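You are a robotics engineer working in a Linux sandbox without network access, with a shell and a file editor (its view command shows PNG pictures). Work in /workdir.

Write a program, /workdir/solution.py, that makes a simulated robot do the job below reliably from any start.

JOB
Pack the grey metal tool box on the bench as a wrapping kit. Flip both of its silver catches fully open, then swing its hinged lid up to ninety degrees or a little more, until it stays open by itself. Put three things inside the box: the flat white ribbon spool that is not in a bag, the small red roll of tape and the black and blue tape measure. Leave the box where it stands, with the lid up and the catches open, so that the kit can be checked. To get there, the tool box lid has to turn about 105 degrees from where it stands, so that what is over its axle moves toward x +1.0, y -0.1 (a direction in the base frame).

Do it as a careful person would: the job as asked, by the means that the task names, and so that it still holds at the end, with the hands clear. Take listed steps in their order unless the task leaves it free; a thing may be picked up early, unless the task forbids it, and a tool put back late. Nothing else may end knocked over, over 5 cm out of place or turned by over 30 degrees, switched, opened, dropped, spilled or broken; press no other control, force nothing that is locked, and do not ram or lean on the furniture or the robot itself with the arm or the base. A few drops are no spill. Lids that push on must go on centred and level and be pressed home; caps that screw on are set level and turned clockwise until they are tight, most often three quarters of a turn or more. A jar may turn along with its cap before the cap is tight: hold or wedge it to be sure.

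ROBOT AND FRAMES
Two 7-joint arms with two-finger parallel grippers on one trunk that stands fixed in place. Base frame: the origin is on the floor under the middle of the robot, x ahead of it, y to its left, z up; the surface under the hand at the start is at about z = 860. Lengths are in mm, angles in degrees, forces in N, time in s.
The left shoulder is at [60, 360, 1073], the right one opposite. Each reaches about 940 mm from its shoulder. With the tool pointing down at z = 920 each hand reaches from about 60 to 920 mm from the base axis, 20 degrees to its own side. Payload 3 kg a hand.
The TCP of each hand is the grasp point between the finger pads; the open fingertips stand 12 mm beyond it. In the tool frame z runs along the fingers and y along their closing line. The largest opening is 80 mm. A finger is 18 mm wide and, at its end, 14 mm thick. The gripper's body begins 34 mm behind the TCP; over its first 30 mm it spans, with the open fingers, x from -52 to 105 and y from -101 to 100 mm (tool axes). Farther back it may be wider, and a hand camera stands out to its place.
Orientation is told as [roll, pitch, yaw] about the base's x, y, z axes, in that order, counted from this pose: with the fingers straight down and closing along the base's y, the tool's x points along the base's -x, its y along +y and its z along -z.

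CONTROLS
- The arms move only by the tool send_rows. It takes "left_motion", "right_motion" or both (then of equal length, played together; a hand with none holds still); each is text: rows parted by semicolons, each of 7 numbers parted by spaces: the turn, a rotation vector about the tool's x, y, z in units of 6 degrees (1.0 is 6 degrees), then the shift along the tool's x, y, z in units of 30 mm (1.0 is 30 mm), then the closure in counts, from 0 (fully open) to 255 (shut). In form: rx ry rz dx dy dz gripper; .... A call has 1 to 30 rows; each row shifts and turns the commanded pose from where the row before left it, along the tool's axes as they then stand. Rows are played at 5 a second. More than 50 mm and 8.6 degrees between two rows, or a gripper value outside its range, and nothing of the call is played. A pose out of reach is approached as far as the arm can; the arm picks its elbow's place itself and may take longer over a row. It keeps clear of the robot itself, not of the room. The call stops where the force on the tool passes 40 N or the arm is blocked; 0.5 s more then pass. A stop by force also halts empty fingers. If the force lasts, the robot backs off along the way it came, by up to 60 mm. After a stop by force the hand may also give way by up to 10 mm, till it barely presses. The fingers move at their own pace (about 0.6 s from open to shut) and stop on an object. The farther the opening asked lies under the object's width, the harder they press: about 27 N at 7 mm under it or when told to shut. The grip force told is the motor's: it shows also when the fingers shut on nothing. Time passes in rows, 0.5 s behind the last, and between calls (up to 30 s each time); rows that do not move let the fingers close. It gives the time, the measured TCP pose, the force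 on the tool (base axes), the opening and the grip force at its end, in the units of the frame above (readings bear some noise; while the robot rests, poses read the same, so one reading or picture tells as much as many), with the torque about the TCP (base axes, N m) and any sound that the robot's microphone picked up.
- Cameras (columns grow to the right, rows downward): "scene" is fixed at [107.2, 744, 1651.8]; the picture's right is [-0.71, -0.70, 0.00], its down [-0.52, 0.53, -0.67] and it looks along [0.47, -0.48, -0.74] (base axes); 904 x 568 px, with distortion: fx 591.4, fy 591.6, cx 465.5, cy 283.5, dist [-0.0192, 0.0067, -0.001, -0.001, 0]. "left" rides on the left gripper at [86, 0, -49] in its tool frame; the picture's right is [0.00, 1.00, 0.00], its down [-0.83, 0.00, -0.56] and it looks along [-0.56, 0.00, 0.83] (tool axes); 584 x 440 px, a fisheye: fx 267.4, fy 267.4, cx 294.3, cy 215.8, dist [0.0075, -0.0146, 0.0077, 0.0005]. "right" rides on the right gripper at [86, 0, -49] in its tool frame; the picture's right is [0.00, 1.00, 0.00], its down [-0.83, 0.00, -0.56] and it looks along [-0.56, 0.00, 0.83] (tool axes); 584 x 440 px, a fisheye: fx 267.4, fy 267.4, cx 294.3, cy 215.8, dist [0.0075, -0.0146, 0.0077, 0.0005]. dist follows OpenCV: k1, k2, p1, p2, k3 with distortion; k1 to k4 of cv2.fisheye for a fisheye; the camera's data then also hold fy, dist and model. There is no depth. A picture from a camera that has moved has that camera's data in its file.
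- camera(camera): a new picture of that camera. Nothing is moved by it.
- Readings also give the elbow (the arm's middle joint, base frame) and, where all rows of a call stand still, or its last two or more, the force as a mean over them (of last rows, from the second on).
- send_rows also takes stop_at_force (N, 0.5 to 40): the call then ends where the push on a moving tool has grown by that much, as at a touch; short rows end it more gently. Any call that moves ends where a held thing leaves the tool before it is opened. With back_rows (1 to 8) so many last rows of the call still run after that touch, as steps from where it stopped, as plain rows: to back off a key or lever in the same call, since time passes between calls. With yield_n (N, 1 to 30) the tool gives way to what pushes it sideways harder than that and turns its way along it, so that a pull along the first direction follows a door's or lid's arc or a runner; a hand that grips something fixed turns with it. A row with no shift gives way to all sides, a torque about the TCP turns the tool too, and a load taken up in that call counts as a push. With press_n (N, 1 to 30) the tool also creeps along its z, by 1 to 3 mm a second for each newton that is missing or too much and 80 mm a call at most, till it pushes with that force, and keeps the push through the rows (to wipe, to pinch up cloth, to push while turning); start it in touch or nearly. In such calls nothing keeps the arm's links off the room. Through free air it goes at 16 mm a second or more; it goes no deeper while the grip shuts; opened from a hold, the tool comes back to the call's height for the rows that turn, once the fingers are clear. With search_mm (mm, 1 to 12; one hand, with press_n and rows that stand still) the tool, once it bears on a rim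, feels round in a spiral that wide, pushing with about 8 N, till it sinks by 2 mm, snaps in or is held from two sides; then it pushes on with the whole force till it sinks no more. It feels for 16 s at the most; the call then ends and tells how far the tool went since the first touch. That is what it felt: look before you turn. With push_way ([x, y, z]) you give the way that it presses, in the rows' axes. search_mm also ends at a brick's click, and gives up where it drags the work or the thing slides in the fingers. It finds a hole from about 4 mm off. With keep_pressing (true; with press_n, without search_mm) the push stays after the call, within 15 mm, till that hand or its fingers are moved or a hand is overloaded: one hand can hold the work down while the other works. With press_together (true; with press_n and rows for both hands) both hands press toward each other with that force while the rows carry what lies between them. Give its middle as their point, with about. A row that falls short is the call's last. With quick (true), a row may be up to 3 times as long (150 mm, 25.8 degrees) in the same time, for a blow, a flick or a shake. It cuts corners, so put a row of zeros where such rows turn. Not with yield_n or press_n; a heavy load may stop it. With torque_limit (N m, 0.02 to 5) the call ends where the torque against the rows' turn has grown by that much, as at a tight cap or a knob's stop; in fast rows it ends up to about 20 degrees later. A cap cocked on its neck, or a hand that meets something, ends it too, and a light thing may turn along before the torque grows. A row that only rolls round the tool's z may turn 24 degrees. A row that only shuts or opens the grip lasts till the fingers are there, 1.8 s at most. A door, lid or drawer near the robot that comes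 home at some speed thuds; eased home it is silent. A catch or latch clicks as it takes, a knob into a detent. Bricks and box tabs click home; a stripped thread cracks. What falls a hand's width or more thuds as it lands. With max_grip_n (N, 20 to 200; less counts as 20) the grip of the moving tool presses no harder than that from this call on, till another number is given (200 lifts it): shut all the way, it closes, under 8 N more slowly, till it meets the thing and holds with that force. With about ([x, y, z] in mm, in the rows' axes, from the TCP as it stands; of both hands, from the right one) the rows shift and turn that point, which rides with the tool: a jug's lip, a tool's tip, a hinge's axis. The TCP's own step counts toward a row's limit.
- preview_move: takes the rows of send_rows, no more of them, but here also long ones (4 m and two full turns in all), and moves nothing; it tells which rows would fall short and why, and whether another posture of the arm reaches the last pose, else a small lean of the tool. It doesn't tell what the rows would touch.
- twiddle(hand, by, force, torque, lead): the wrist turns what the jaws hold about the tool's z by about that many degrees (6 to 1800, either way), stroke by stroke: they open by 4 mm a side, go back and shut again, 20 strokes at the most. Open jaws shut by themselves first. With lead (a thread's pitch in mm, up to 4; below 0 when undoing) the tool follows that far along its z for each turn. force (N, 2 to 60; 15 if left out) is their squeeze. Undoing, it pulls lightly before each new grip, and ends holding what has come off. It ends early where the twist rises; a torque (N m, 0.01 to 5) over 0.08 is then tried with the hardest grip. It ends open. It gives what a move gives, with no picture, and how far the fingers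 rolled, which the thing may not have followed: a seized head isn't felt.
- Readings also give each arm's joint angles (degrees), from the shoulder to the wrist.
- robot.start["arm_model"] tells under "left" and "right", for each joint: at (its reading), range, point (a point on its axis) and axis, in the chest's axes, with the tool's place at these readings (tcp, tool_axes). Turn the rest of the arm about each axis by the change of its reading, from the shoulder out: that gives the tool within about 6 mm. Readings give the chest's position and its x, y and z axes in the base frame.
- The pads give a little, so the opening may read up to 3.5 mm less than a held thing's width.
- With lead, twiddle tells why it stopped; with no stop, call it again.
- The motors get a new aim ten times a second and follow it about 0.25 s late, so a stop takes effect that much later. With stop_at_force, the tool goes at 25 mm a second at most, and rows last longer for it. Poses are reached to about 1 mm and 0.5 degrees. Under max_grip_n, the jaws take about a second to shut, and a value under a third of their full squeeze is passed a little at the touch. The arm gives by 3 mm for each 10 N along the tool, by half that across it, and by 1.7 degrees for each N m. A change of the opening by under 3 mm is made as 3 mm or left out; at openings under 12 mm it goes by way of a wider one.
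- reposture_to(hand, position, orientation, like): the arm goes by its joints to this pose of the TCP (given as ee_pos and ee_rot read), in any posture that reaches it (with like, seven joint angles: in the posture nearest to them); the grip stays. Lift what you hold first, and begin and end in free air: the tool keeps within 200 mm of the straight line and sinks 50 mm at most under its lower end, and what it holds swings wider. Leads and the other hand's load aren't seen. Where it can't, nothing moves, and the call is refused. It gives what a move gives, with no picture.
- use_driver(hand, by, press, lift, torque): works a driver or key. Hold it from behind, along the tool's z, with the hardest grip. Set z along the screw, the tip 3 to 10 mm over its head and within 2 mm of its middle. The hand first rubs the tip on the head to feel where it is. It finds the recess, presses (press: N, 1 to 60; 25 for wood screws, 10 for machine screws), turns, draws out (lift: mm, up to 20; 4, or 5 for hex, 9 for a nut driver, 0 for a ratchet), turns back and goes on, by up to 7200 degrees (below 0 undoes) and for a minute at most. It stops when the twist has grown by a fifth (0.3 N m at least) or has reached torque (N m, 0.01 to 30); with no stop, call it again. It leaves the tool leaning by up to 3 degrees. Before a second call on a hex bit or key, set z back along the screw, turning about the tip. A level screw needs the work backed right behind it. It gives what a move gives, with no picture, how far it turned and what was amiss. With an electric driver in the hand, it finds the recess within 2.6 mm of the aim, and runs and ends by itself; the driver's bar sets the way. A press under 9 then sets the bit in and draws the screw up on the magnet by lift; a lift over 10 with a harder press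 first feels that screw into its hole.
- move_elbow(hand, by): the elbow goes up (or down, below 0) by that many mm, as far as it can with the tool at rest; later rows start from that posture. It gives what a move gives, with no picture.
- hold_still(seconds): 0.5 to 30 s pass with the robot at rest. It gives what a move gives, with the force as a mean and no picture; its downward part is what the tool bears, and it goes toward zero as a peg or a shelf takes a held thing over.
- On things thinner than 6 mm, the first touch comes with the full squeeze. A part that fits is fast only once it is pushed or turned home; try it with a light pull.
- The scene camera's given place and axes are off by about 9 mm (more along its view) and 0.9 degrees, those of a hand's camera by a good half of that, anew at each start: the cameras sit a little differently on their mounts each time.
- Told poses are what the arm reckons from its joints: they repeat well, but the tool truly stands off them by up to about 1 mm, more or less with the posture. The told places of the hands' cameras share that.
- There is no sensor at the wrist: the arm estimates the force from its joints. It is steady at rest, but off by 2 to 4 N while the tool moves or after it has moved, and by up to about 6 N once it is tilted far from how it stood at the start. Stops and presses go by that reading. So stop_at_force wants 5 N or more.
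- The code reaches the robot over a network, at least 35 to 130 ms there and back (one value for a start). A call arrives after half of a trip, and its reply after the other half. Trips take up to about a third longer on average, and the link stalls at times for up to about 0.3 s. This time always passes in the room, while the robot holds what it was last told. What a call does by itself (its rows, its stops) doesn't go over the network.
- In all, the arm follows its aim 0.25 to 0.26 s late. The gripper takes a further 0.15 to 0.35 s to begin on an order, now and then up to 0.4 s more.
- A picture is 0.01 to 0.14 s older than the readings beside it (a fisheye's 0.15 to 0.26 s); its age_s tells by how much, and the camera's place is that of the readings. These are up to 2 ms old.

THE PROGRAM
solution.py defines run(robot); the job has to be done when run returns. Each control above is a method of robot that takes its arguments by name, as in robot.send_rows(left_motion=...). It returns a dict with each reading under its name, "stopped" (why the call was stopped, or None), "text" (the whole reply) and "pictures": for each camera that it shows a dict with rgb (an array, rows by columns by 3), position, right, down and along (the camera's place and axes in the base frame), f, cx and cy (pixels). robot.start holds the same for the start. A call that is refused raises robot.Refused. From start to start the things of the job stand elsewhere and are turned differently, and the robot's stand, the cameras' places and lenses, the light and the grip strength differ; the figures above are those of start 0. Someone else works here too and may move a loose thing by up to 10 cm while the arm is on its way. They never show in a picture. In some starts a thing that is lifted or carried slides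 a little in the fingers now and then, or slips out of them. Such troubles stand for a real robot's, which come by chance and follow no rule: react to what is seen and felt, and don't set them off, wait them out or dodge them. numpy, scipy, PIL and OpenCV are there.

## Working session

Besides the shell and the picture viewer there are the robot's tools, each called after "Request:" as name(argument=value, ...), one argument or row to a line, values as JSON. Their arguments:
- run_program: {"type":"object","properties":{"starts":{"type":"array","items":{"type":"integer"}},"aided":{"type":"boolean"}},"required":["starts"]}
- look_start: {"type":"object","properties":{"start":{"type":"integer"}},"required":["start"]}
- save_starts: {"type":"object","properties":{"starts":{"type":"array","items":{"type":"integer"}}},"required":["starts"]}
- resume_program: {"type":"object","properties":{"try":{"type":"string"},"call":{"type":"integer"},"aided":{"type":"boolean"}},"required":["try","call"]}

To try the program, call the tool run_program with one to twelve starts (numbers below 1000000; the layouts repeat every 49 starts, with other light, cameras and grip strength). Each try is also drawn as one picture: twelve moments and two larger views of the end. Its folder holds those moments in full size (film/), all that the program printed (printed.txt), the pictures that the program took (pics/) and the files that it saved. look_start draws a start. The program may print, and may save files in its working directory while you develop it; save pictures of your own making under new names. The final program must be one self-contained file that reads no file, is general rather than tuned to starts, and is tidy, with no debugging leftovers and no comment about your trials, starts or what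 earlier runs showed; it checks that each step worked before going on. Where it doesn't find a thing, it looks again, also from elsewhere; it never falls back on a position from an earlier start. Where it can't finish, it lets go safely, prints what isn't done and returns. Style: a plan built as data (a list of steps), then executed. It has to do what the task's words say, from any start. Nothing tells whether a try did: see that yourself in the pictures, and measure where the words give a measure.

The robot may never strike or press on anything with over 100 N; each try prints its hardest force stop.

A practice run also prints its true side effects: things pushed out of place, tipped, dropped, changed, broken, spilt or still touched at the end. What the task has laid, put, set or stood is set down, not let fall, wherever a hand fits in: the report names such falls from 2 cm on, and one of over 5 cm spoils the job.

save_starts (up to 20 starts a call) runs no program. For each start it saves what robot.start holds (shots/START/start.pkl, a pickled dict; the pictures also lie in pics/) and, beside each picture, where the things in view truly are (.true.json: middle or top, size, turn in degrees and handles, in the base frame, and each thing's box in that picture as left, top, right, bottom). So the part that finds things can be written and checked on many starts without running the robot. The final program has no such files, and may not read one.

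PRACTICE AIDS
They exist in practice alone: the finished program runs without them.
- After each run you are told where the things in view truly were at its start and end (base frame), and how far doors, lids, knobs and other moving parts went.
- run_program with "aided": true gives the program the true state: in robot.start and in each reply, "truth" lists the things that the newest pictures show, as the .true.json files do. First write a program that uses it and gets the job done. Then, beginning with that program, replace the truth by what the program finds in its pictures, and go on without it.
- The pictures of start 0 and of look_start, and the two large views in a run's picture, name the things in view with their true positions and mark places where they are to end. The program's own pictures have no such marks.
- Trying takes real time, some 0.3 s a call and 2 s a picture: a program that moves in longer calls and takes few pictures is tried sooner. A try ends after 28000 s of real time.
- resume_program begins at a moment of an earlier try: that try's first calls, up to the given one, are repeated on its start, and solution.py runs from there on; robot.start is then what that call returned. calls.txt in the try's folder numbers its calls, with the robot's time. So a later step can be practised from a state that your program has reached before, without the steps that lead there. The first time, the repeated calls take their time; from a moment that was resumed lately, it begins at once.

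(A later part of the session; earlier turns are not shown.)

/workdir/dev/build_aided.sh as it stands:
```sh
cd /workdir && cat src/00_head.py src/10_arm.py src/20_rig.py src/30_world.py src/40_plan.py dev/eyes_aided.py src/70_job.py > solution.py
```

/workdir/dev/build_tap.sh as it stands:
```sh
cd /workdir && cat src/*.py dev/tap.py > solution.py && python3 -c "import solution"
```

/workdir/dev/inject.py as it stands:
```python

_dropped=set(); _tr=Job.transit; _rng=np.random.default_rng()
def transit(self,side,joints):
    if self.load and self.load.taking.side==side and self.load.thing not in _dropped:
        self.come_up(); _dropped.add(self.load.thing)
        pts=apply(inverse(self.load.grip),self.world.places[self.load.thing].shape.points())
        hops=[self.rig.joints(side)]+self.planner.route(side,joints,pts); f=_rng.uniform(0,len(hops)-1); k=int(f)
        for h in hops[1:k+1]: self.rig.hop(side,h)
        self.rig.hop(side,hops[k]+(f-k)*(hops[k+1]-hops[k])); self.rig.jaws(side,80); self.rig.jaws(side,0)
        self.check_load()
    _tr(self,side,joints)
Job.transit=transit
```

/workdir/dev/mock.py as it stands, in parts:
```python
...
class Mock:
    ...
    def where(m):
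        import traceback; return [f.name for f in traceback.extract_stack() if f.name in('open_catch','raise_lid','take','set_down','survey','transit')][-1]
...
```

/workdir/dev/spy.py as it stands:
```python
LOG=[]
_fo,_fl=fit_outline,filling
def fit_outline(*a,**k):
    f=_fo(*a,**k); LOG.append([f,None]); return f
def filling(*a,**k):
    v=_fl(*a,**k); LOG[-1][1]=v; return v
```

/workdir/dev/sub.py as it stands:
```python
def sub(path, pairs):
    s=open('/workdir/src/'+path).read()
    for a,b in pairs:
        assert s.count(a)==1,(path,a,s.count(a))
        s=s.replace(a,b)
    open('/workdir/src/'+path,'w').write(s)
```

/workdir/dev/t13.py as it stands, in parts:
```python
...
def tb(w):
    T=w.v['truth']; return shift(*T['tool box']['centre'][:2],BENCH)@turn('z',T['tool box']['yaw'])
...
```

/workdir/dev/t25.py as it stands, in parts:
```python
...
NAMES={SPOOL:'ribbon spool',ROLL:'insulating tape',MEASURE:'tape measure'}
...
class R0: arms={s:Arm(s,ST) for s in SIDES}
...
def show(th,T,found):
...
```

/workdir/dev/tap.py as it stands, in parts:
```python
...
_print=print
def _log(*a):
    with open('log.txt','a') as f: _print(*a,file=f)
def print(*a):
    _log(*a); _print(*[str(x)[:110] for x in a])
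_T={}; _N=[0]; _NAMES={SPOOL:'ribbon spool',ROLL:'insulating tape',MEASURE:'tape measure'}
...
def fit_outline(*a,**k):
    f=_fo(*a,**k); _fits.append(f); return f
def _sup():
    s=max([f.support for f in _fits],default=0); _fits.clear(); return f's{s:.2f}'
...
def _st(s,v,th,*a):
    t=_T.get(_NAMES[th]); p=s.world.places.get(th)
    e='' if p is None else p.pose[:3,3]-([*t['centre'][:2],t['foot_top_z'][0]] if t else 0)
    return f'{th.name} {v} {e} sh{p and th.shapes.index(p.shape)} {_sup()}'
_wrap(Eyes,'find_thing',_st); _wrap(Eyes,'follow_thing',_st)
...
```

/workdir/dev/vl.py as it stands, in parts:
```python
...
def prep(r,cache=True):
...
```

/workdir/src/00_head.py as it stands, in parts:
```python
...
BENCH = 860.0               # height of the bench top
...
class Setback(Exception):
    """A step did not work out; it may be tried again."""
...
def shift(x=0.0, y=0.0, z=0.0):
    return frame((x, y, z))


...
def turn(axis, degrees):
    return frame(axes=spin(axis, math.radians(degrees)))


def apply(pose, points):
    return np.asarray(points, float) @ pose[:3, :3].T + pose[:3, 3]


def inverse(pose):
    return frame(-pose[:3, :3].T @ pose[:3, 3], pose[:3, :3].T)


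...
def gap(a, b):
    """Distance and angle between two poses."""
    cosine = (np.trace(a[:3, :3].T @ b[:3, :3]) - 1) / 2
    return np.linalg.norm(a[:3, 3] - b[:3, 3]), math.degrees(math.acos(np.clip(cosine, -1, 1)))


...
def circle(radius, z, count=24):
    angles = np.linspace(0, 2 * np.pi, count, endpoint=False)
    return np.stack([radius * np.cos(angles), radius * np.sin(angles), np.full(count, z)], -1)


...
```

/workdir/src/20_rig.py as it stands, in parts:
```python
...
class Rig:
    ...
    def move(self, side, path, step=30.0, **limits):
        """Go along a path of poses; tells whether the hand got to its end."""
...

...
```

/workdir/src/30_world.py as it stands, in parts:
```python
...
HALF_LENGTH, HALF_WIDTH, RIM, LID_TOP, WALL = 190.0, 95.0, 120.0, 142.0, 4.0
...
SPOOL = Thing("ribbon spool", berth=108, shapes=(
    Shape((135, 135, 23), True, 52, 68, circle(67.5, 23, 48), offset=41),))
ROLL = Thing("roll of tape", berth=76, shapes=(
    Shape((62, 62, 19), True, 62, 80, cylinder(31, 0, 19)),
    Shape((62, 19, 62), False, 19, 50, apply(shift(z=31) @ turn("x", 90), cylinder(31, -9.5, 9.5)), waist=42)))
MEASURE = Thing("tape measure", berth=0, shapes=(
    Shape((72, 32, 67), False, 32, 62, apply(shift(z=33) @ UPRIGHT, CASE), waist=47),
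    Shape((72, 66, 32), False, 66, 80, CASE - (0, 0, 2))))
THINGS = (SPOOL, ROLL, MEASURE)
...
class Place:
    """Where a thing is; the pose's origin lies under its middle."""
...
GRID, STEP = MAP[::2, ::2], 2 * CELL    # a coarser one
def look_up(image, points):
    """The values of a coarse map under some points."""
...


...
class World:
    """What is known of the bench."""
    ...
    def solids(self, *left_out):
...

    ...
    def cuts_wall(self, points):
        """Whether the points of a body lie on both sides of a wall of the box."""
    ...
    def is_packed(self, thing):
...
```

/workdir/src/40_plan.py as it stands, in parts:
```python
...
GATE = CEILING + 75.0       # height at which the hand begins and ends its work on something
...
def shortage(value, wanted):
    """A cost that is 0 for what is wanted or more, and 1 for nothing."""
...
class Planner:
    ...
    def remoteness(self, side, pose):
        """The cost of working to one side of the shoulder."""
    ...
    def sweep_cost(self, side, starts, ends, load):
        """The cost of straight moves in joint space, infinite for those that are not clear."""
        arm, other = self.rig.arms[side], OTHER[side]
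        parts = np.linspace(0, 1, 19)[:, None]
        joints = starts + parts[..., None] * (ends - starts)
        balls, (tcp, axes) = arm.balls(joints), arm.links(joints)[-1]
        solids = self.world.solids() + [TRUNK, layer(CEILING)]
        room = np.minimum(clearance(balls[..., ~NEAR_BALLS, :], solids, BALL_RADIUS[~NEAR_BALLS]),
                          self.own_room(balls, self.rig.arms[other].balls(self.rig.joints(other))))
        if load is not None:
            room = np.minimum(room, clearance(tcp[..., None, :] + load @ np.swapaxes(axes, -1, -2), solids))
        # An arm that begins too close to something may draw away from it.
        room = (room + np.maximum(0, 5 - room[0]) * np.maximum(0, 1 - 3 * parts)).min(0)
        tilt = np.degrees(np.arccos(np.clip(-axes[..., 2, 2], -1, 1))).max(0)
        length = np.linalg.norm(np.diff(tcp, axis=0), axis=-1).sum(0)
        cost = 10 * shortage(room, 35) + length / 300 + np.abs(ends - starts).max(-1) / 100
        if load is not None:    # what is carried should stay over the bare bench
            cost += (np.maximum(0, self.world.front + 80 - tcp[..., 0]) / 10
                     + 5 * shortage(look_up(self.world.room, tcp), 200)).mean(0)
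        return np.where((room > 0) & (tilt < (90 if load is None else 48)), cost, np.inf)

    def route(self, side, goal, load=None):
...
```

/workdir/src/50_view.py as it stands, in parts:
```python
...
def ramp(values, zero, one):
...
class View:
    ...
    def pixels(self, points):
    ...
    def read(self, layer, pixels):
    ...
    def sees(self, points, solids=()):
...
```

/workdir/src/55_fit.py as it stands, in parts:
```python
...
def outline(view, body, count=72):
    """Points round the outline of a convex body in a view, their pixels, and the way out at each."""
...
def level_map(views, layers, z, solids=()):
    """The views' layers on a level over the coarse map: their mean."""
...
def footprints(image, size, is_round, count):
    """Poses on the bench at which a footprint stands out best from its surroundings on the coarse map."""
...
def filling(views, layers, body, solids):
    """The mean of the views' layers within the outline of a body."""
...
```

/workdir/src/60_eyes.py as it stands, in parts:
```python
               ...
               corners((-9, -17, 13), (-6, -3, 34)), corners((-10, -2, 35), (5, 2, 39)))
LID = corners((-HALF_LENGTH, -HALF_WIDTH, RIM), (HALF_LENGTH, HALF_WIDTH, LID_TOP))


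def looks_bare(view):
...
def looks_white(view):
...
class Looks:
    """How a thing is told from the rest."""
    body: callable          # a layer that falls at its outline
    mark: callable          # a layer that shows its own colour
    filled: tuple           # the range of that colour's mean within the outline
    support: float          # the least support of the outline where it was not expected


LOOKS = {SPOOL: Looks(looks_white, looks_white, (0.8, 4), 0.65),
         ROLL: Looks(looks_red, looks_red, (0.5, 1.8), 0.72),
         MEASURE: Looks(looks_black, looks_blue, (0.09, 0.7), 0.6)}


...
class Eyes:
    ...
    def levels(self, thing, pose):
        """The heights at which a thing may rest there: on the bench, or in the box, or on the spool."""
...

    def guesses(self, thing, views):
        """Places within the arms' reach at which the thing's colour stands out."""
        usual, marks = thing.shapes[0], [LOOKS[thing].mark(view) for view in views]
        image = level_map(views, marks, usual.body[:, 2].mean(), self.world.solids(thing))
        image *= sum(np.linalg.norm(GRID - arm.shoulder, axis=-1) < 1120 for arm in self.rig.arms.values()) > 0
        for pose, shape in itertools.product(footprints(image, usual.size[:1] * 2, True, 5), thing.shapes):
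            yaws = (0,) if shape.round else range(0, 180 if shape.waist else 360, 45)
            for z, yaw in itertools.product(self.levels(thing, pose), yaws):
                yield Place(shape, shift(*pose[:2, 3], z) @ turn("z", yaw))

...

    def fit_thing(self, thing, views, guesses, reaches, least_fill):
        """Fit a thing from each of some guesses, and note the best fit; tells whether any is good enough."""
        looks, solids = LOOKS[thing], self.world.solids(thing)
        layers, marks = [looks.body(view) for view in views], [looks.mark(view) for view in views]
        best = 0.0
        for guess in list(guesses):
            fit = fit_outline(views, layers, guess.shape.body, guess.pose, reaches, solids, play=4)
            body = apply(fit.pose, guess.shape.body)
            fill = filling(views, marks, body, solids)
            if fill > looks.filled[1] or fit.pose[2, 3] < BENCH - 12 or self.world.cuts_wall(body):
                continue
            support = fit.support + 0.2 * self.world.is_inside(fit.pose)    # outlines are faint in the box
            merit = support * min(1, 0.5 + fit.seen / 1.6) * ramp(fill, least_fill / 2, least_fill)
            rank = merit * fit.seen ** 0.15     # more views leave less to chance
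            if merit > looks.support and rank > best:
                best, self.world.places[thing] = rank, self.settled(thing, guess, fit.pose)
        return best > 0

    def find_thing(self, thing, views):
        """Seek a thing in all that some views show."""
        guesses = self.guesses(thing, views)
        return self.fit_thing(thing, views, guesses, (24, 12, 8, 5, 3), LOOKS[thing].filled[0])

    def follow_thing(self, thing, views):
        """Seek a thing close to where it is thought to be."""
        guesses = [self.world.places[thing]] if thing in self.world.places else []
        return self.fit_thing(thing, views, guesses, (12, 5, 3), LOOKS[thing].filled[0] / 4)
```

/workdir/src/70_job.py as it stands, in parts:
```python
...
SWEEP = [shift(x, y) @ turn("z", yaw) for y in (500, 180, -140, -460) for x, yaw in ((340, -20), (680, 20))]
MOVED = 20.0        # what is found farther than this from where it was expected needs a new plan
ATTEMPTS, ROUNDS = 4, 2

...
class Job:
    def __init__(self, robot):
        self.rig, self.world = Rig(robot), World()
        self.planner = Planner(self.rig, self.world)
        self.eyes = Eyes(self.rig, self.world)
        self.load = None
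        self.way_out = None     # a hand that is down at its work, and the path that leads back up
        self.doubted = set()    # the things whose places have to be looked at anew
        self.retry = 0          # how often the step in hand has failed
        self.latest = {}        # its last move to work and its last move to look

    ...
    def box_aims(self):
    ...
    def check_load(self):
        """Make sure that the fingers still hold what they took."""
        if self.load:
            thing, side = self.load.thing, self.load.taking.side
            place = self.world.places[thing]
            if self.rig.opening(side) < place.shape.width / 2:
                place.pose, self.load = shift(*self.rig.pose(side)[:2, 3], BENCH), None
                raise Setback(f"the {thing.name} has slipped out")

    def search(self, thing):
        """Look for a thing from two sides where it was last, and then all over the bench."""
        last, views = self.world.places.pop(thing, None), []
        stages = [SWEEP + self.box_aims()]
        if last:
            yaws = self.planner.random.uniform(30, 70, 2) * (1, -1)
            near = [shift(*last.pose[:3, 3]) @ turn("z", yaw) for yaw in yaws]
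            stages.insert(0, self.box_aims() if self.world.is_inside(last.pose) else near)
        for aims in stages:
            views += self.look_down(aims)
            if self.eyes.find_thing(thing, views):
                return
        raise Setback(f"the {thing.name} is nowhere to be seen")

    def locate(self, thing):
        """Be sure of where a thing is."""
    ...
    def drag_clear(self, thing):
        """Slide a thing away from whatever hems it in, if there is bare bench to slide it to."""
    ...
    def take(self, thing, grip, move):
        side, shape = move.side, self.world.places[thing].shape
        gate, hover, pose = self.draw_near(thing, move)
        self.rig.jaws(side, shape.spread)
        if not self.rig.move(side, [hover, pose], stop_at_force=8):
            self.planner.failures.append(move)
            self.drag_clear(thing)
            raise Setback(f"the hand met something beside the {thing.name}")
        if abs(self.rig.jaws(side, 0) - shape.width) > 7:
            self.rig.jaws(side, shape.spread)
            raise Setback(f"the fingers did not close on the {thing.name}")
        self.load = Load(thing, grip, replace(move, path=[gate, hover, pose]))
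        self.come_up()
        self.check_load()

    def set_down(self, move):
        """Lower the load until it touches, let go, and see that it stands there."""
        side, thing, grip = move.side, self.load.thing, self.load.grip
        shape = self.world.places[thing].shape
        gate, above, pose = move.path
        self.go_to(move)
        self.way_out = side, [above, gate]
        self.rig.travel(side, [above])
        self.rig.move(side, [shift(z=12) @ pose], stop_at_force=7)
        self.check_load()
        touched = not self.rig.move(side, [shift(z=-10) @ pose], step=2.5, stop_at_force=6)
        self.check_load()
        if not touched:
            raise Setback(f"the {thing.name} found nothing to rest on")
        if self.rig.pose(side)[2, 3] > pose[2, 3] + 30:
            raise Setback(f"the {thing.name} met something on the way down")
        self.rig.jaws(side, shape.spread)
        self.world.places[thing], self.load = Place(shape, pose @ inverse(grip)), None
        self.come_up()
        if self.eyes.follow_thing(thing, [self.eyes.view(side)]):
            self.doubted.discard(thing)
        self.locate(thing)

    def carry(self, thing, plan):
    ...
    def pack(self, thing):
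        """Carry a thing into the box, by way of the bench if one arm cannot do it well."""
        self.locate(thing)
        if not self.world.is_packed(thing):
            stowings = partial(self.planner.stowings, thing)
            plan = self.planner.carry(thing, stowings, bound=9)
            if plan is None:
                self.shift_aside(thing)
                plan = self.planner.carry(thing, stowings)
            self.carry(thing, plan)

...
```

View /workdir/dev/m0.png

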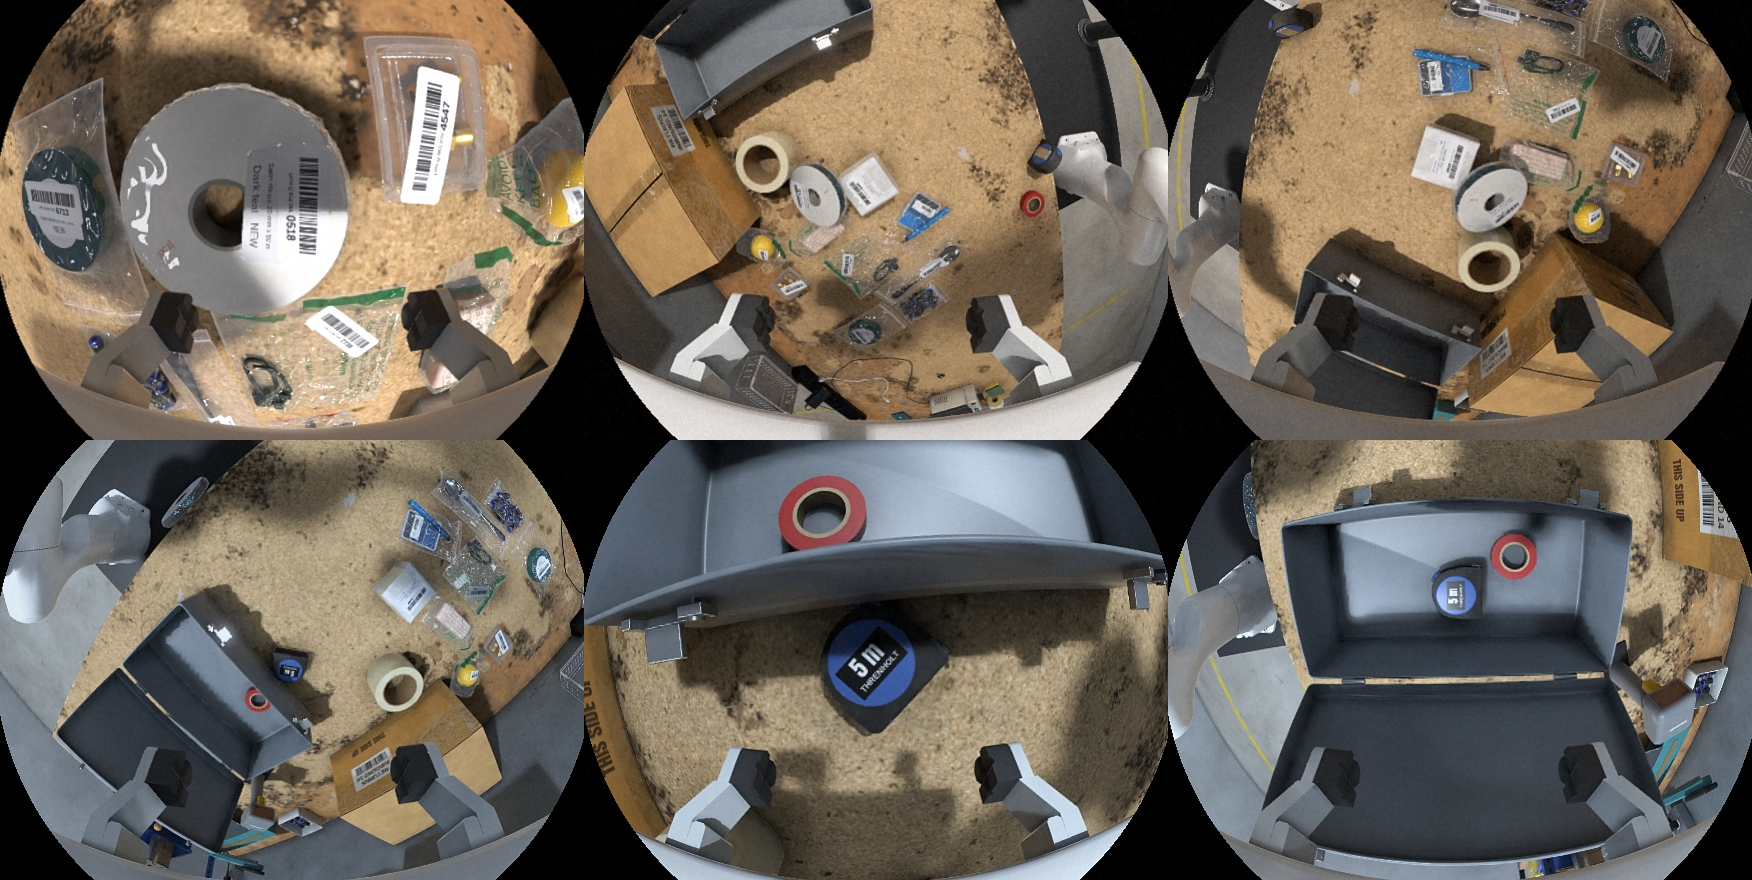

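```bash
cd /workdir; cat > dev/t41.py <<'EOF'
exec(open('/workdir/dev/t25.py').read().split("if __name__=='__main__':")[0])
def tilt(p): return math.degrees(math.acos(min(1,p[2,2])))
def tumbled(E,th,V,play=20):
    sh=th.shapes[0]; looks=LOOKS[th]; solids=E.world.solids(th); L=[looks.body(v) for v in V]; out=[]
    for z in (15,40):
        img=level_map(V,L,z+23,solids)
        for pose in footprints(img,sh.size[:2],True,3):
            for lean,az in [(0,0)]+[(z*0.7,a) for a in range(0,360,60)]:
                g=shift(z=z)@pose@turn('z',az)@turn('x',lean)
                f=fit_outline(V,L,sh.body,g,(24,12,8,5,3),solids,play=play); f.fill=filling(V,L,apply(f.pose,sh.body),solids); out.append(f)
    return out
ims=[]
for r,idx in [('016_start205',[18,19]),('016_start205',[22,23]),('016_start210',[18,19]),('016_start210',[30,31]),('016_start210',list(range(18,30))),('016_start207',[18,19]),('016_start207',list(range(18,30)))]:
    W=prep(r); V=[W[i] for i in idx]; E=Eyes(R0,World()); E.world.box=tb(W[0]); E.world.lid=105; t=time.time()
    T=np.array(V[-1].v['truth']['ribbon spool']['centre']); F=tumbled(E,SPOOL,V); t=time.time()-t
    c=lambda f:apply(f.pose,(0,0,11.5))
    good=[f for f in F if np.linalg.norm(c(f)-T)<25]; bad=[f for f in F if np.linalg.norm(c(f)-T)>=25 and f.fill>0.6]
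    print(r,idx[:3],f'{t:.0f}s',len(good),[f'{f.support:.2f} n{f.seen:.1f} f{f.fill:.1f} {(c(f)-T).round()} t{tilt(f.pose):.0f}' for f in sorted(good,key=lambda f:-f.support)[:1]],'/',[f'{f.support:.2f} n{f.seen:.1f} f{f.fill:.1f} {c(f).round()} t{tilt(f.pose):.0f}' for f in sorted(bad,key=lambda f:-f.support)[:2]])
    if good and len(idx)==2:
        f=max(good,key=lambda f:f.support)
        for v in V+([W[idx[1]+2]] if '205' in r else []):
            px=outline(v,apply(f.pose,SPOOL.shapes[0].body))[1]; m=px.mean(0); h=np.abs(px-m).max()*1.3; k=280/(2*h)
            M=np.float32([[k,0,140-k*m[0]],[0,k,140-k*m[1]]]); im=cv2.warpAffine(bgr(v.v),M,(280,280)); l=cv2.warpAffine(np.uint8(looks_white(v)*70),M,(280,280))
            for p in px@M[:,:2].T+M[:,2]: cv2.circle(im,tuple(p.round().astype(int)),1,(0,0,255),-1)
            ims.append(np.vstack([im,np.dstack([l]*3)]))
cv2.imwrite('/workdir/dev/m0.png',np.hstack(ims[:3]+ims[6:8]))
EOF
python3 dev/t41.py | grep -v array
```

```text
016_start205 [18, 19] 1s 14 ['0.93 n2.0 f2.8 [-0.  1. -2.] t17'] / ['0.49 n0.8 f2.4 [ 182. -371.  909.] t37', '0.38 n2.0 f2.5 [595. 150. 895.] t35']
016_start205 [22, 23] 1s 14 ['0.96 n2.0 f2.7 [-1.  1. -1.] t15'] / ['0.49 n2.0 f2.2 [610. 118. 858.] t20', '0.47 n1.0 f2.3 [ 185. -363.  912.] t37']
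016_start210 [18, 19] 1s 14 ['0.99 n2.0 f2.4 [-2. -1.  2.] t31'] / ['0.41 n1.0 f2.3 [ 215. -354.  924.] t30', '0.41 n1.0 f2.2 [ 183. -395.  886.] t25']
016_start210 [30, 31] 1s 0 [] / ['0.60 n1.7 f1.7 [817. 556. 852.] t23', '0.59 n1.4 f2.5 [592. 117. 884.] t21']
016_start210 [18, 19, 20] 5s 0 [] / ['0.44 n4.5 f2.2 [ 688. -825.  869.] t18', '0.43 n4.5 f2.0 [ 687. -838.  852.] t2']
016_start207 [18, 19] 1s 0 [] / ['0.74 n2.0 f1.5 [823. 431. 866.] t13', '0.74 n2.0 f1.5 [825. 432. 865.] t13']
016_start207 [18, 19, 20] 5s 0 [] / ['0.54 n4.3 f2.1 [ 689. -921.  869.] t19', '0.48 n4.3 f2.1 [ 690. -922.  868.] t18']
```

View /workdir/dev/m0.png

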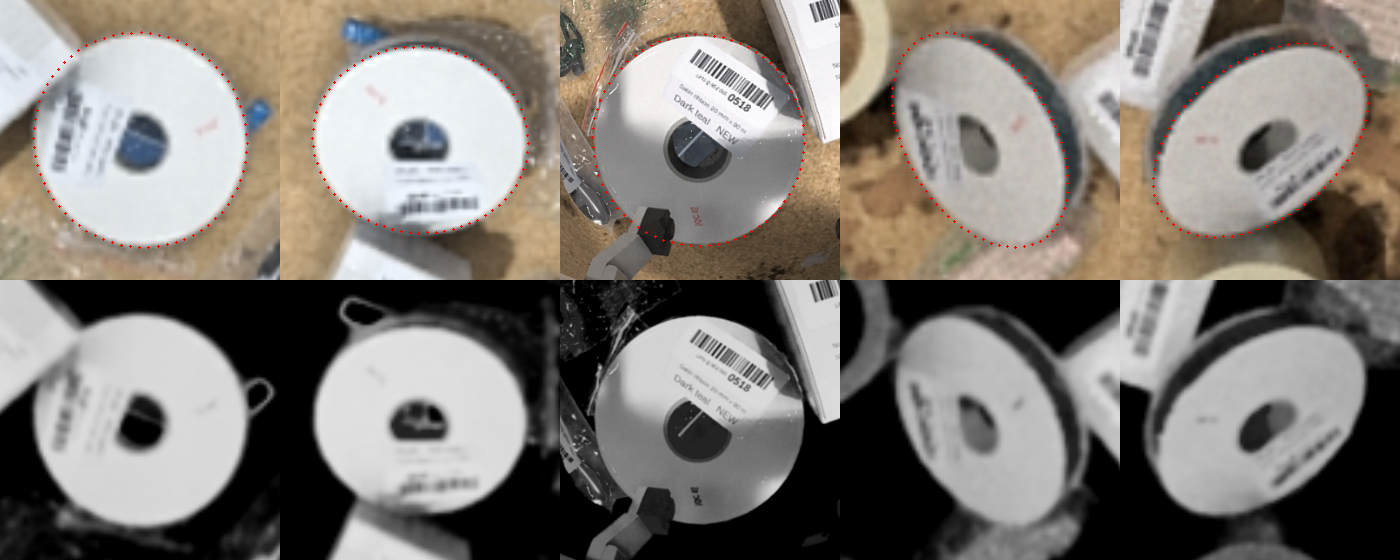

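```bash
cd /workdir; cat > /tmp/e.py <<'EOF'
import sys; sys.path.insert(0,'/workdir/dev')
from sub import sub
sub('60_eyes.py',[
('''    support: float          # the least support of the outline where it was not expected


LOOKS = {SPOOL: Looks(looks_white, looks_white, (0.8, 4), 0.65),
         ROLL: Looks(looks_red, looks_red, (0.5, 1.8), 0.72),
         MEASURE: Looks(looks_black, looks_blue, (0.09, 0.7), 0.6)}
''','''    support: float          # the least support of its outline


LOOKS = {SPOOL: Looks(looks_white, looks_white, (0.8, 4), 0.8),
         ROLL: Looks(looks_red, looks_red, (0.5, 1.8), 0.72),
         MEASURE: Looks(looks_black, looks_blue, (0.09, 0.7), 0.6)}


@dataclass
class Quest:
    """How widely a thing's outline is sought, and what is asked of it."""
    reaches: tuple
    play: float
    support: tuple          # bounds on the thing's own least support
    fill: float = 1.0       # the share that is asked of its least filling


NEARBY = Quest((12, 5, 3), 4, (0, 0.6), 0.25)
FLAT = Quest((24, 12, 8, 5, 3), 4, (0, 1))
PROPPED = Quest((24, 12, 8, 5, 3), 20, (0.84, 1))
'''),
('''    def guesses(self, thing, views):
        """Places within the arms' reach at which the thing's colour stands out."""
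''','''    def guesses(self, thing, views, lift):
        """Places within the arms' reach at which the thing's colour stands out, lifted off their level."""
'''),
("usual.body[:, 2].mean(), self","usual.body[:, 2].mean() + lift, self"),
("yield Place(shape, shift(*pose[:2, 3], z) @","yield Place(shape, shift(*pose[:2, 3], z + lift) @"),
("def fit_thing(self, thing, views, guesses, reaches, least_fill):","def fit_thing(self, thing, views, guesses, quest):"),
('''        best = 0.0
        for guess in list(guesses):
            fit = fit_outline(views, layers, guess.shape.body, guess.pose, reaches, solids, play=4)
''','''        least_support, least_fill = np.clip(looks.support, *quest.support), quest.fill * looks.filled[0]
        best = 0.0
        for guess in list(guesses):
            fit = fit_outline(views, layers, guess.shape.body, guess.pose, quest.reaches, solids, play=quest.play)
'''),
("if merit > looks.support and rank","if merit > least_support and rank"),
('''        """Seek a thing in all that some views show."""
        guesses = self.guesses(thing, views)
        return self.fit_thing(thing, views, guesses, (24, 12, 8, 5, 3), LOOKS[thing].filled[0])
''','''        """Seek a thing in all that some views show: lying flat, or else propped up on something."""
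        return (self.fit_thing(thing, views, self.guesses(thing, views, 0), FLAT)
                or self.fit_thing(thing, views, self.guesses(thing, views, 25), PROPPED))
'''),
("guesses, (12, 5, 3), LOOKS[thing].filled[0] / 4)","guesses, NEARBY)"),
])
sub('40_plan.py',[
('''        tilt = np.degrees(np.arccos(np.clip(-axes[..., 2, 2], -1, 1))).max(0)
''','''        tilt = np.degrees(np.arccos(np.clip(-axes[..., 2, 2], -1, 1)))
        is_steady = tilt.max(0) < (90 if load is None else np.maximum(48, tilt[0] + 2))
'''),
('''        if load is not None:    # what is carried should stay over the bare bench
            cost += (np.maximum(0, self.world.front + 80 - tcp[..., 0]) / 10
                     + 5 * shortage(look_up(self.world.room, tcp), 200)).mean(0)
        return np.where((room > 0) & (tilt < (90 if load is None else 48)), cost, np.inf)
''','''        if load is not None:    # what is carried should stay low, and over the bare bench
            cost += (np.maximum(0, tcp[..., 2] - GATE) / 40 + np.maximum(0, self.world.front + 120 - tcp[..., 0]) / 10
                     + 5 * shortage(look_up(self.world.room, tcp), 200)).mean(0)
        return np.where((room > 0) & is_steady, cost, np.inf)
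''')])
sub('70_job.py',[
("ATTEMPTS, ROUNDS = 4, 2","ATTEMPTS, ROUNDS = 6, 2"),
('''        self.retry = 0 ''','''        self.fallen = set()     # the things that have slipped out and have not been set down since
        self.lost = {}          # where the things were last that have been searched for
        self.retry = 0 '''),
('''BENCH), None
                raise''','''BENCH), None
                self.fallen.add(thing)
                raise'''),
('''        last, views = self.world.places.pop(thing, None), []
        stages = [SWEEP + self.box_aims()]
''','''        last = self.lost[thing] = self.world.places.pop(thing, self.lost.get(thing))
        views, stages = [], [SWEEP + self.box_aims()]
'''),
('''        if not self.rig.move(side, [hover, pose], stop_at_force=8):
            self.planner.failures.append(move)
            self.drag_clear(thing)
            raise Setback(f"the hand met something beside the {thing.name}")
''','''        if not self.rig.move(side, [hover, pose], stop_at_force=8):
            if gap(self.rig.pose(side), pose)[0] > 8:
                self.planner.failures.append(move)
                self.drag_clear(thing)
                raise Setback(f"the hand met something beside the {thing.name}")
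            self.rig.move(side, [self.rig.pose(side) @ shift(z=-2.5)])
'''),
('''Place(shape, pose @ inverse(grip)), None
''','''Place(shape, pose @ inverse(grip)), None
        self.fallen.discard(thing)
'''),
('''        """Carry a thing into the box, by way of the bench if one arm cannot do it well."""
        self.locate(thing)
        if not self.world.is_packed(thing):
            stowings = partial(self.planner.stowings, thing)
            plan''','''        """Carry a thing into the box, by way of the bench if one arm cannot do it well."""
        self.locate(thing)
        stowings = partial(self.planner.stowings, thing)
        if self.world.is_packed(thing):     # what fell in is set down properly, if the hand gets at it
            plan = thing in self.fallen and self.planner.carry(thing, stowings)
            if plan:
                self.carry(thing, plan)
        else:
            plan'''),
])
EOF
python3 /tmp/e.py
cat > dev/t42.py <<'EOF'
exec(open('/workdir/dev/t25.py').read().split("if __name__=='__main__':")[0]); exec(open('/workdir/dev/spy.py').read())
import glob,os
def tilt(p): return math.degrees(math.acos(min(1,p[2,2])))
C=[(os.path.basename(d),range(9),THINGS) for d in sorted(glob.glob('/workdir/runs/01[12346]_*'))]
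C+=[(r,i,THINGS) for r,i in [('016_start205',[18,19]),('016_start210',[18,19]),('016_start210',list(range(18,30))),('016_start207',[18,19]),('016_start207',list(range(18,30)))]]
for r,idx,ths in C:
    W=prep(r); V=[W[i] for i in idx]; s=''
    for th in ths:
        E=Eyes(R0,World()); E.world.box=tb(W[0]); E.world.lid=V[-1].v['truth']['tool box lid']['now']; T=np.array(V[-1].v['truth'][NAMES[th]]['centre']); s+=' |'
        for lift,q in ((0,FLAT),(25,PROPPED)):
            LOG.clear(); E.world.places={}; ok=E.fit_thing(th,V,E.guesses(th,V,lift),q)
            m=lambda l:l[0].support*min(1,.5+l[0].seen/1.6)*ramp(l[1],LOOKS[th].filled[0]/2,LOOKS[th].filled[0])*(l[1]<=LOOKS[th].filled[1])*(l[0].pose[2,3]>BENCH-12)
            d=lambda p:np.linalg.norm(p[:2,3]-T[:2])
            s+=f" {max([m(l) for l in LOG if d(l[0].pose)<25],default=0):.2f}/{max([m(l) for l in LOG if d(l[0].pose)>60],default=0):.2f}"+('' if not ok else '+' if d(E.world.places[th].pose)<12 else f'!{E.world.places[th].pose[:3,3].round()}')
    print(r[4:],len(idx),s,flush=True)
EOF
timeout 570 python3 dev/t42.py | grep -v array
```

```text
start103 9  | 0.97/0.35+ 0.98/0.34+ | 1.00/0.15+ 1.00/0.19+ | 0.77/0.00+ 0.77/0.00
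start105 9  | 0.97/0.41+ 0.98/0.35+ | 0.99/0.00+ 0.98/0.13+ | 0.86/0.09+ 0.87/0.13+
start111 9  | 0.98/0.34+ 0.98/0.54+ | 0.94/0.11+ 0.94/0.15+ | 0.85/0.17+ 0.85/0.14+
start112 9  | 0.99/0.32+ 0.99/0.35+ | 1.00/0.24+ 1.00/0.27+ | 0.72/0.07+ 0.75/0.07
start114 9  | 0.98/0.38+ 0.98/0.58+ | 0.99/0.00+ 0.99/0.00+ | 0.85/0.27+ 0.85/0.27+
start117 9  | 0.98/0.34+ 0.98/0.36+ | 1.00/0.88+ 1.00/0.85+ | 0.89/0.11+ 0.89/0.12+
start125 9  | 0.97/0.36+ 0.97/0.35+ | 0.99/0.27+ 0.99/0.30+ | 0.87/0.10+ 0.86/0.00+
start127 9  | 0.96/0.39+ 0.95/0.36+ | 0.95/0.06+ 0.95/0.15+ | 0.77/0.36+ 0.77/0.36
start132 9  | 0.96/0.35+ 0.96/0.51+ | 0.96/0.06+ 0.98/0.21+ | 0.69/0.00+ 0.70/0.14
start134 9  | 0.96/0.34+ 0.97/0.35+ | 1.00/0.71+ 1.00/0.76+ | 0.76/0.05+ 0.76/0.06
start139 9  | 0.96/0.36+ 0.97/0.43+ | 1.00/0.13+ 1.00/0.19+ | 0.90/0.50+ 0.90/0.52+
start142 9  | 0.97/0.34+ 0.98/0.35+ | 1.00/0.25+ 1.00/0.27+ | 0.76/0.21+ 0.75/0.09
start201 9  | 0.96/0.35+ 0.96/0.33+ | 0.99/0.15+ 0.99/0.21+ | 0.78/0.71+ 0.77/0.78
start204 9  | 0.98/0.35+ 0.98/0.50+ | 0.98/0.08+ 0.98/0.25+ | 0.89/0.00+ 0.89/0.00+
start206 9  | 0.98/0.32+ 0.98/0.36+ | 1.00/0.20+ 1.00/0.24+ | 0.84/0.04+ 0.84/0.00+
start201 9  | 0.95/0.35+ 0.96/0.32+ | 0.99/0.16+ 0.99/0.31+ | 0.78/0.70+ 0.77/0.56
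start208 9  | 0.98/0.32+ 0.98/0.38+ | 0.99/0.23+ 0.99/0.29+ | 0.76/0.05+ 0.77/0.00
start209 9  | 0.99/0.35+ 0.99/0.52+ | 0.94/0.09+ 0.94/0.16+ | 0.83/0.01+ 0.82/0.00
start211 9  | 0.98/0.40+ 0.98/0.35+ | 0.98/0.56+ 0.98/0.28+ | 0.83/0.32+ 0.81/0.23
start197 9  | 0.97/0.36+ 0.97/0.33+ | 0.99/0.18+ 0.99/0.16+ | 0.86/0.15+ 0.86/0.00+
start198 9  | 0.96/0.33+ 0.96/0.54+ | 0.99/0.00+ 0.99/0.00+ | 0.81/0.20+ 0.81/0.00
start199 9  | 0.97/0.36+ 0.98/0.46+ | 1.00/0.12+ 1.00/0.08+ | 0.85/0.07+ 0.86/0.00+
start200 9  | 0.99/0.39+ 0.99/0.32+ | 0.85/0.18+ 0.85/0.14+ | 0.93/0.00+ 0.93/0.00+
start202 9  | 0.91/0.37+ 0.91/0.42+ | 0.95/0.03+ 0.95/0.12+ | 0.83/0.64+ 0.83/0.62
start208 9  | 0.98/0.32+ 0.98/0.38+ | 0.98/0.21+ 0.98/0.19+ | 0.76/0.03+ 0.78/0.00
start203 9  | 0.98/0.42+ 0.98/0.32+ | 0.99/0.14+ 0.99/0.28+ | 0.90/0.16+ 0.90/0.06+
start205 9  | 0.98/0.37+ 0.98/0.34+ | 0.99/0.34+ 0.99/0.22+ | 0.91/0.24+ 0.91/0.17+
start207 9  | 0.98/0.34+ 0.98/0.35+ | 1.00/0.00+ 1.00/0.00+ | 0.90/0.29+ 0.91/0.44+
start210 9  | 0.97/0.31+ 0.97/0.34+ | 1.00/0.15+ 1.00/0.07+ | 0.77/0.12+ 0.77/0.03
start205 2  | 0.73/0.33 0.92/0.49+ | 1.00/0.00+ 1.00/0.00+ | 0.89/0.00+ 0.88/0.00+
start210 2  | 0.37/0.25 0.71/0.29 | 1.00/0.00+ 1.00/0.00![277. 331. 877.] | 0.74/0.23+ 0.74/0.10
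start210 12  | 0.00/0.34 0.48/0.40 | 0.97/0.12+ 0.97/0.16+ | 0.84/0.35+ 0.84/0.43+
start207 2  | 0.00/0.64 0.00/0.68 | 0.98/0.04+ 0.95/0.01![324. 283. 877.] | 0.98/0.75+ 0.98/0.78+
start207 12  | 0.00/0.51 0.00/0.43 | 0.99/0.00+ 1.00/0.00+ | 0.95/0.35+ 0.95/0.51+
```

```bash
cd /workdir; cat > dev/t43.py <<'EOF'
exec(open('/workdir/dev/t25.py').read().split("if __name__=='__main__':")[0]); exec(open('/workdir/dev/spy.py').read())
ims=[]
for r,th in [('011_start117',ROLL),('011_start134',ROLL),('013_start211',ROLL),('014_start202',MEASURE),('011_start139',MEASURE)]:
    W=prep(r); V=W[:9]; E=Eyes(R0,World()); E.world.box=tb(W[0]); T=np.array(V[-1].v['truth'][NAMES[th]]['centre'])
    LOG.clear(); E.fit_thing(th,V,E.guesses(th,V,0),FLAT)
    m=lambda l:l[0].support*min(1,.5+l[0].seen/1.6)*ramp(l[1],LOOKS[th].filled[0]/2,LOOKS[th].filled[0])*(l[1]<=LOOKS[th].filled[1])
    f,fill=max([l for l in LOG if np.linalg.norm(l[0].pose[:2,3]-T[:2])>60],key=m); p=f.pose[:3,3]
    t=max([l for l in LOG if np.linalg.norm(l[0].pose[:2,3]-T[:2])<20],key=m)
    print(r,p.round(),f'{f.support:.2f} n{f.seen:.1f} fill {fill:.2f} true fill {t[1]:.2f} n{t[0].seen:.1f}',np.linalg.norm(p-R0.arms['right'].shoulder).round())
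    v=min([v for v in V if v.sees(p[None],E.world.solids())[0]],key=lambda v:np.linalg.norm(v.pose[:3,3]-p)); c=v.pixels(p)
    M=np.float32([[3,0,140-3*c[0]],[0,3,140-3*c[1]]]); ims.append(cv2.warpAffine(bgr(v.v),M,(280,280)))
cv2.imwrite('/workdir/dev/m0.png',np.hstack(ims))
EOF
python3 dev/t43.py
```

```text
011_start117 [ 643. -918.  860.] 0.88 n1.0 fill 1.54 true fill 1.01 n3.4 835.0
011_start134 [ 546. -917.  861.] 0.71 n1.5 fill 1.26 true fill 1.03 n5.2 769.0
013_start211 [ 600. -944.  859.] 0.56 n2.0 fill 0.92 true fill 0.97 n7.9 824.0
014_start202 [1047. -638.  860.] 0.71 n1.0 fill 0.09 true fill 0.14 n6.1 1047.0
011_start139 [1064. -536.  860.] 0.68 n1.8 fill 0.08 true fill 0.19 n6.8 1042.0
```

View /workdir/dev/m0.png

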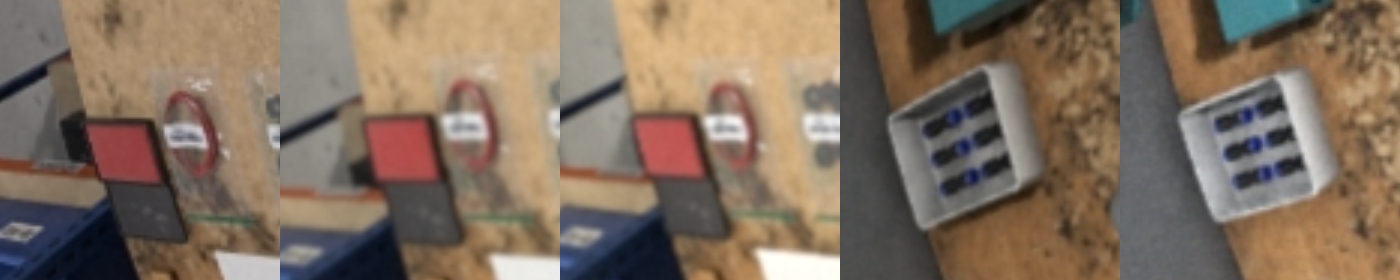

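```bash
cd /workdir; cat > /tmp/e.py <<'EOF'
import sys; sys.path.insert(0,'/workdir/dev')
from sub import sub
sub('60_eyes.py',[
('''    fill: float = 1.0       # the share that is asked of its least filling


NEARBY = Quest((12, 5, 3), 4, (0, 0.6), 0.25)
FLAT = Quest((24, 12, 8, 5, 3), 4, (0, 1))
PROPPED = Quest((24, 12, 8, 5, 3), 20, (0.84, 1))
''','''    fill: float = 1.0       # the share that is asked of its least filling
    seen: float = 0.8       # how much of its outline should be in view
    poses: tuple = (shift(),)   # where the fits begin, from the thing lying flat


NEARBY = Quest((12, 5, 3), 4, (0, 0.65), fill=0.25)
FLAT = Quest((24, 12, 8, 5, 3), 4, (0, 1))
PROPPED = Quest((24, 12, 8, 5, 3), 20, (0.84, 1), seen=1.7, poses=tuple(
    shift(z=25) @ turn("z", yaw) @ turn("x", 20) @ turn("z", -yaw) for yaw in range(0, 360, 90)))
'''),
('''    def guesses(self, thing, views, lift):
        """Places within the arms' reach at which the thing's colour stands out, lifted off their level."""
''','''    def remoteness(self, points):
        return np.min([np.linalg.norm(points - arm.shoulder, axis=-1) for arm in self.rig.arms.values()], 0)

    def guesses(self, thing, views, quest):
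        """Places within the arms' reach at which the thing's colour stands out."""
'''),
("usual.body[:, 2].mean() + lift, self.world.solids(thing))\n        image *= sum(np.linalg.norm(GRID - arm.shoulder, axis=-1) < 1120 for arm in self.rig.arms.values()) > 0",
 "apply(quest.poses[0], usual.body)[:, 2].mean(), self.world.solids(thing))\n        image *= self.remoteness(GRID) < REACH + usual.size[0] / 2"),
('''            for z, yaw in itertools.product(self.levels(thing, pose), yaws):
                yield Place(shape, shift(*pose[:2, 3], z + lift) @ turn("z", yaw))''','''            for z, start, yaw in itertools.product(self.levels(thing, pose), quest.poses, yaws):
                yield Place(shape, shift(*pose[:2, 3], z) @ start @ turn("z", yaw))'''),
('''            if fill > looks.filled[1] or fit.pose[2, 3] < BENCH - 12 or self.world.cuts_wall(body):
''','''            if (fill > looks.filled[1] or fit.pose[2, 3] < BENCH - 12 or self.world.cuts_wall(body)
                    or self.remoteness(fit.pose[:3, 3]) > REACH):
'''),
("min(1, 0.5 + fit.seen / 1.6)","min(1, (1 + fit.seen / quest.seen) / 2)"),
('''        return (self.fit_thing(thing, views, self.guesses(thing, views, 0), FLAT)
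                or self.fit_thing(thing, views, self.guesses(thing, views, 25), PROPPED))
''','''        return any(self.fit_thing(thing, views, self.guesses(thing, views, quest), quest) for quest in (FLAT, PROPPED))
'''),
('''RIM), (HALF_LENGTH, HALF_WIDTH, LID_TOP))
''','''RIM), (HALF_LENGTH, HALF_WIDTH, LID_TOP))
REACH = 1010.0              # what lies farther than this from both shoulders cannot be part of the job
'''),
])
s=open('/workdir/dev/t42.py').read().replace("E.guesses(th,V,lift)","E.guesses(th,V,q)").replace("C=[(os","C=[] and [(os").replace("min(1,.5+l[0].seen/1.6)","min(1,.5+l[0].seen/q.seen/2)").replace("LOG.clear();","t=time.time(); LOG.clear();").replace("""+('' if not ok""","""+f'({time.time()-t:.0f}s)'+('' if not ok""")
open('/workdir/dev/t42b.py','w').write(s)
EOF
python3 /tmp/e.py; python3 dev/t42b.py
```

```text
start205 2  | 0.73/0.33(0s) 0.92/0.42(0s)+ | 1.00/0.00(1s)+ 1.00/0.00(2s)+ | 0.89/0.00(1s)+ 0.88/0.00(4s)+
start210 2  | 0.37/0.25(0s) 0.99/0.35(0s)+ | 1.00/0.00(0s)+ 0.79/0.12(1s) | 0.74/0.23(1s)+ 0.75/0.23(3s)
start210 12  | 0.00/0.47(1s) 0.88/0.45(2s)+ | 0.97/0.12(3s)+ 0.98/0.17(7s)+ | 0.84/0.17(5s)+ 0.84/0.43(15s)+
start207 2  | 0.00/0.64(0s) 0.00/0.66(0s) | 0.98/0.04(1s)+ 0.79/0.06(1s) | 0.98/0.75(1s)+ 0.98/0.85(3s)+
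start207 12  | 0.00/0.51(1s) 0.00/0.51(2s) | 0.99/0.00(3s)+ 1.00/0.00(7s)+ | 0.95/0.35(4s)+ 0.95/0.50(16s)+
```

```bash
cd /workdir; python3 - <<'EOF'
s=open('/workdir/dev/tap.py').read()
s=s.replace("_log(*a); _print(*[str(x)[:110] for x in a])","_log(*a)\n    if not str(a[0]).startswith('setback'): _print(*a)")
s=s.replace("e='' if p is None else p.pose[:3,3]-([*t['centre'][:2],t['foot_top_z'][0]] if t else 0)","e='' if p is None else apply(p.pose,(0,0,p.shape.size[2]/2))-(t['centre'] if t else 0)")
s=s.replace("sh{p and th.shapes.index(p.shape)} {_sup()}'","sh{p and th.shapes.index(p.shape)} {_sup()}'+(f\" tilt {t['tilt']} at {t['centre']}\" if t and (5<t['tilt']<85 or not v) else '')")
open('/workdir/dev/tap.py','w').write(s)
EOF
sh dev/build_tap.sh; cat dev/inject.py >> solution.py
```

```text
(no output)
```

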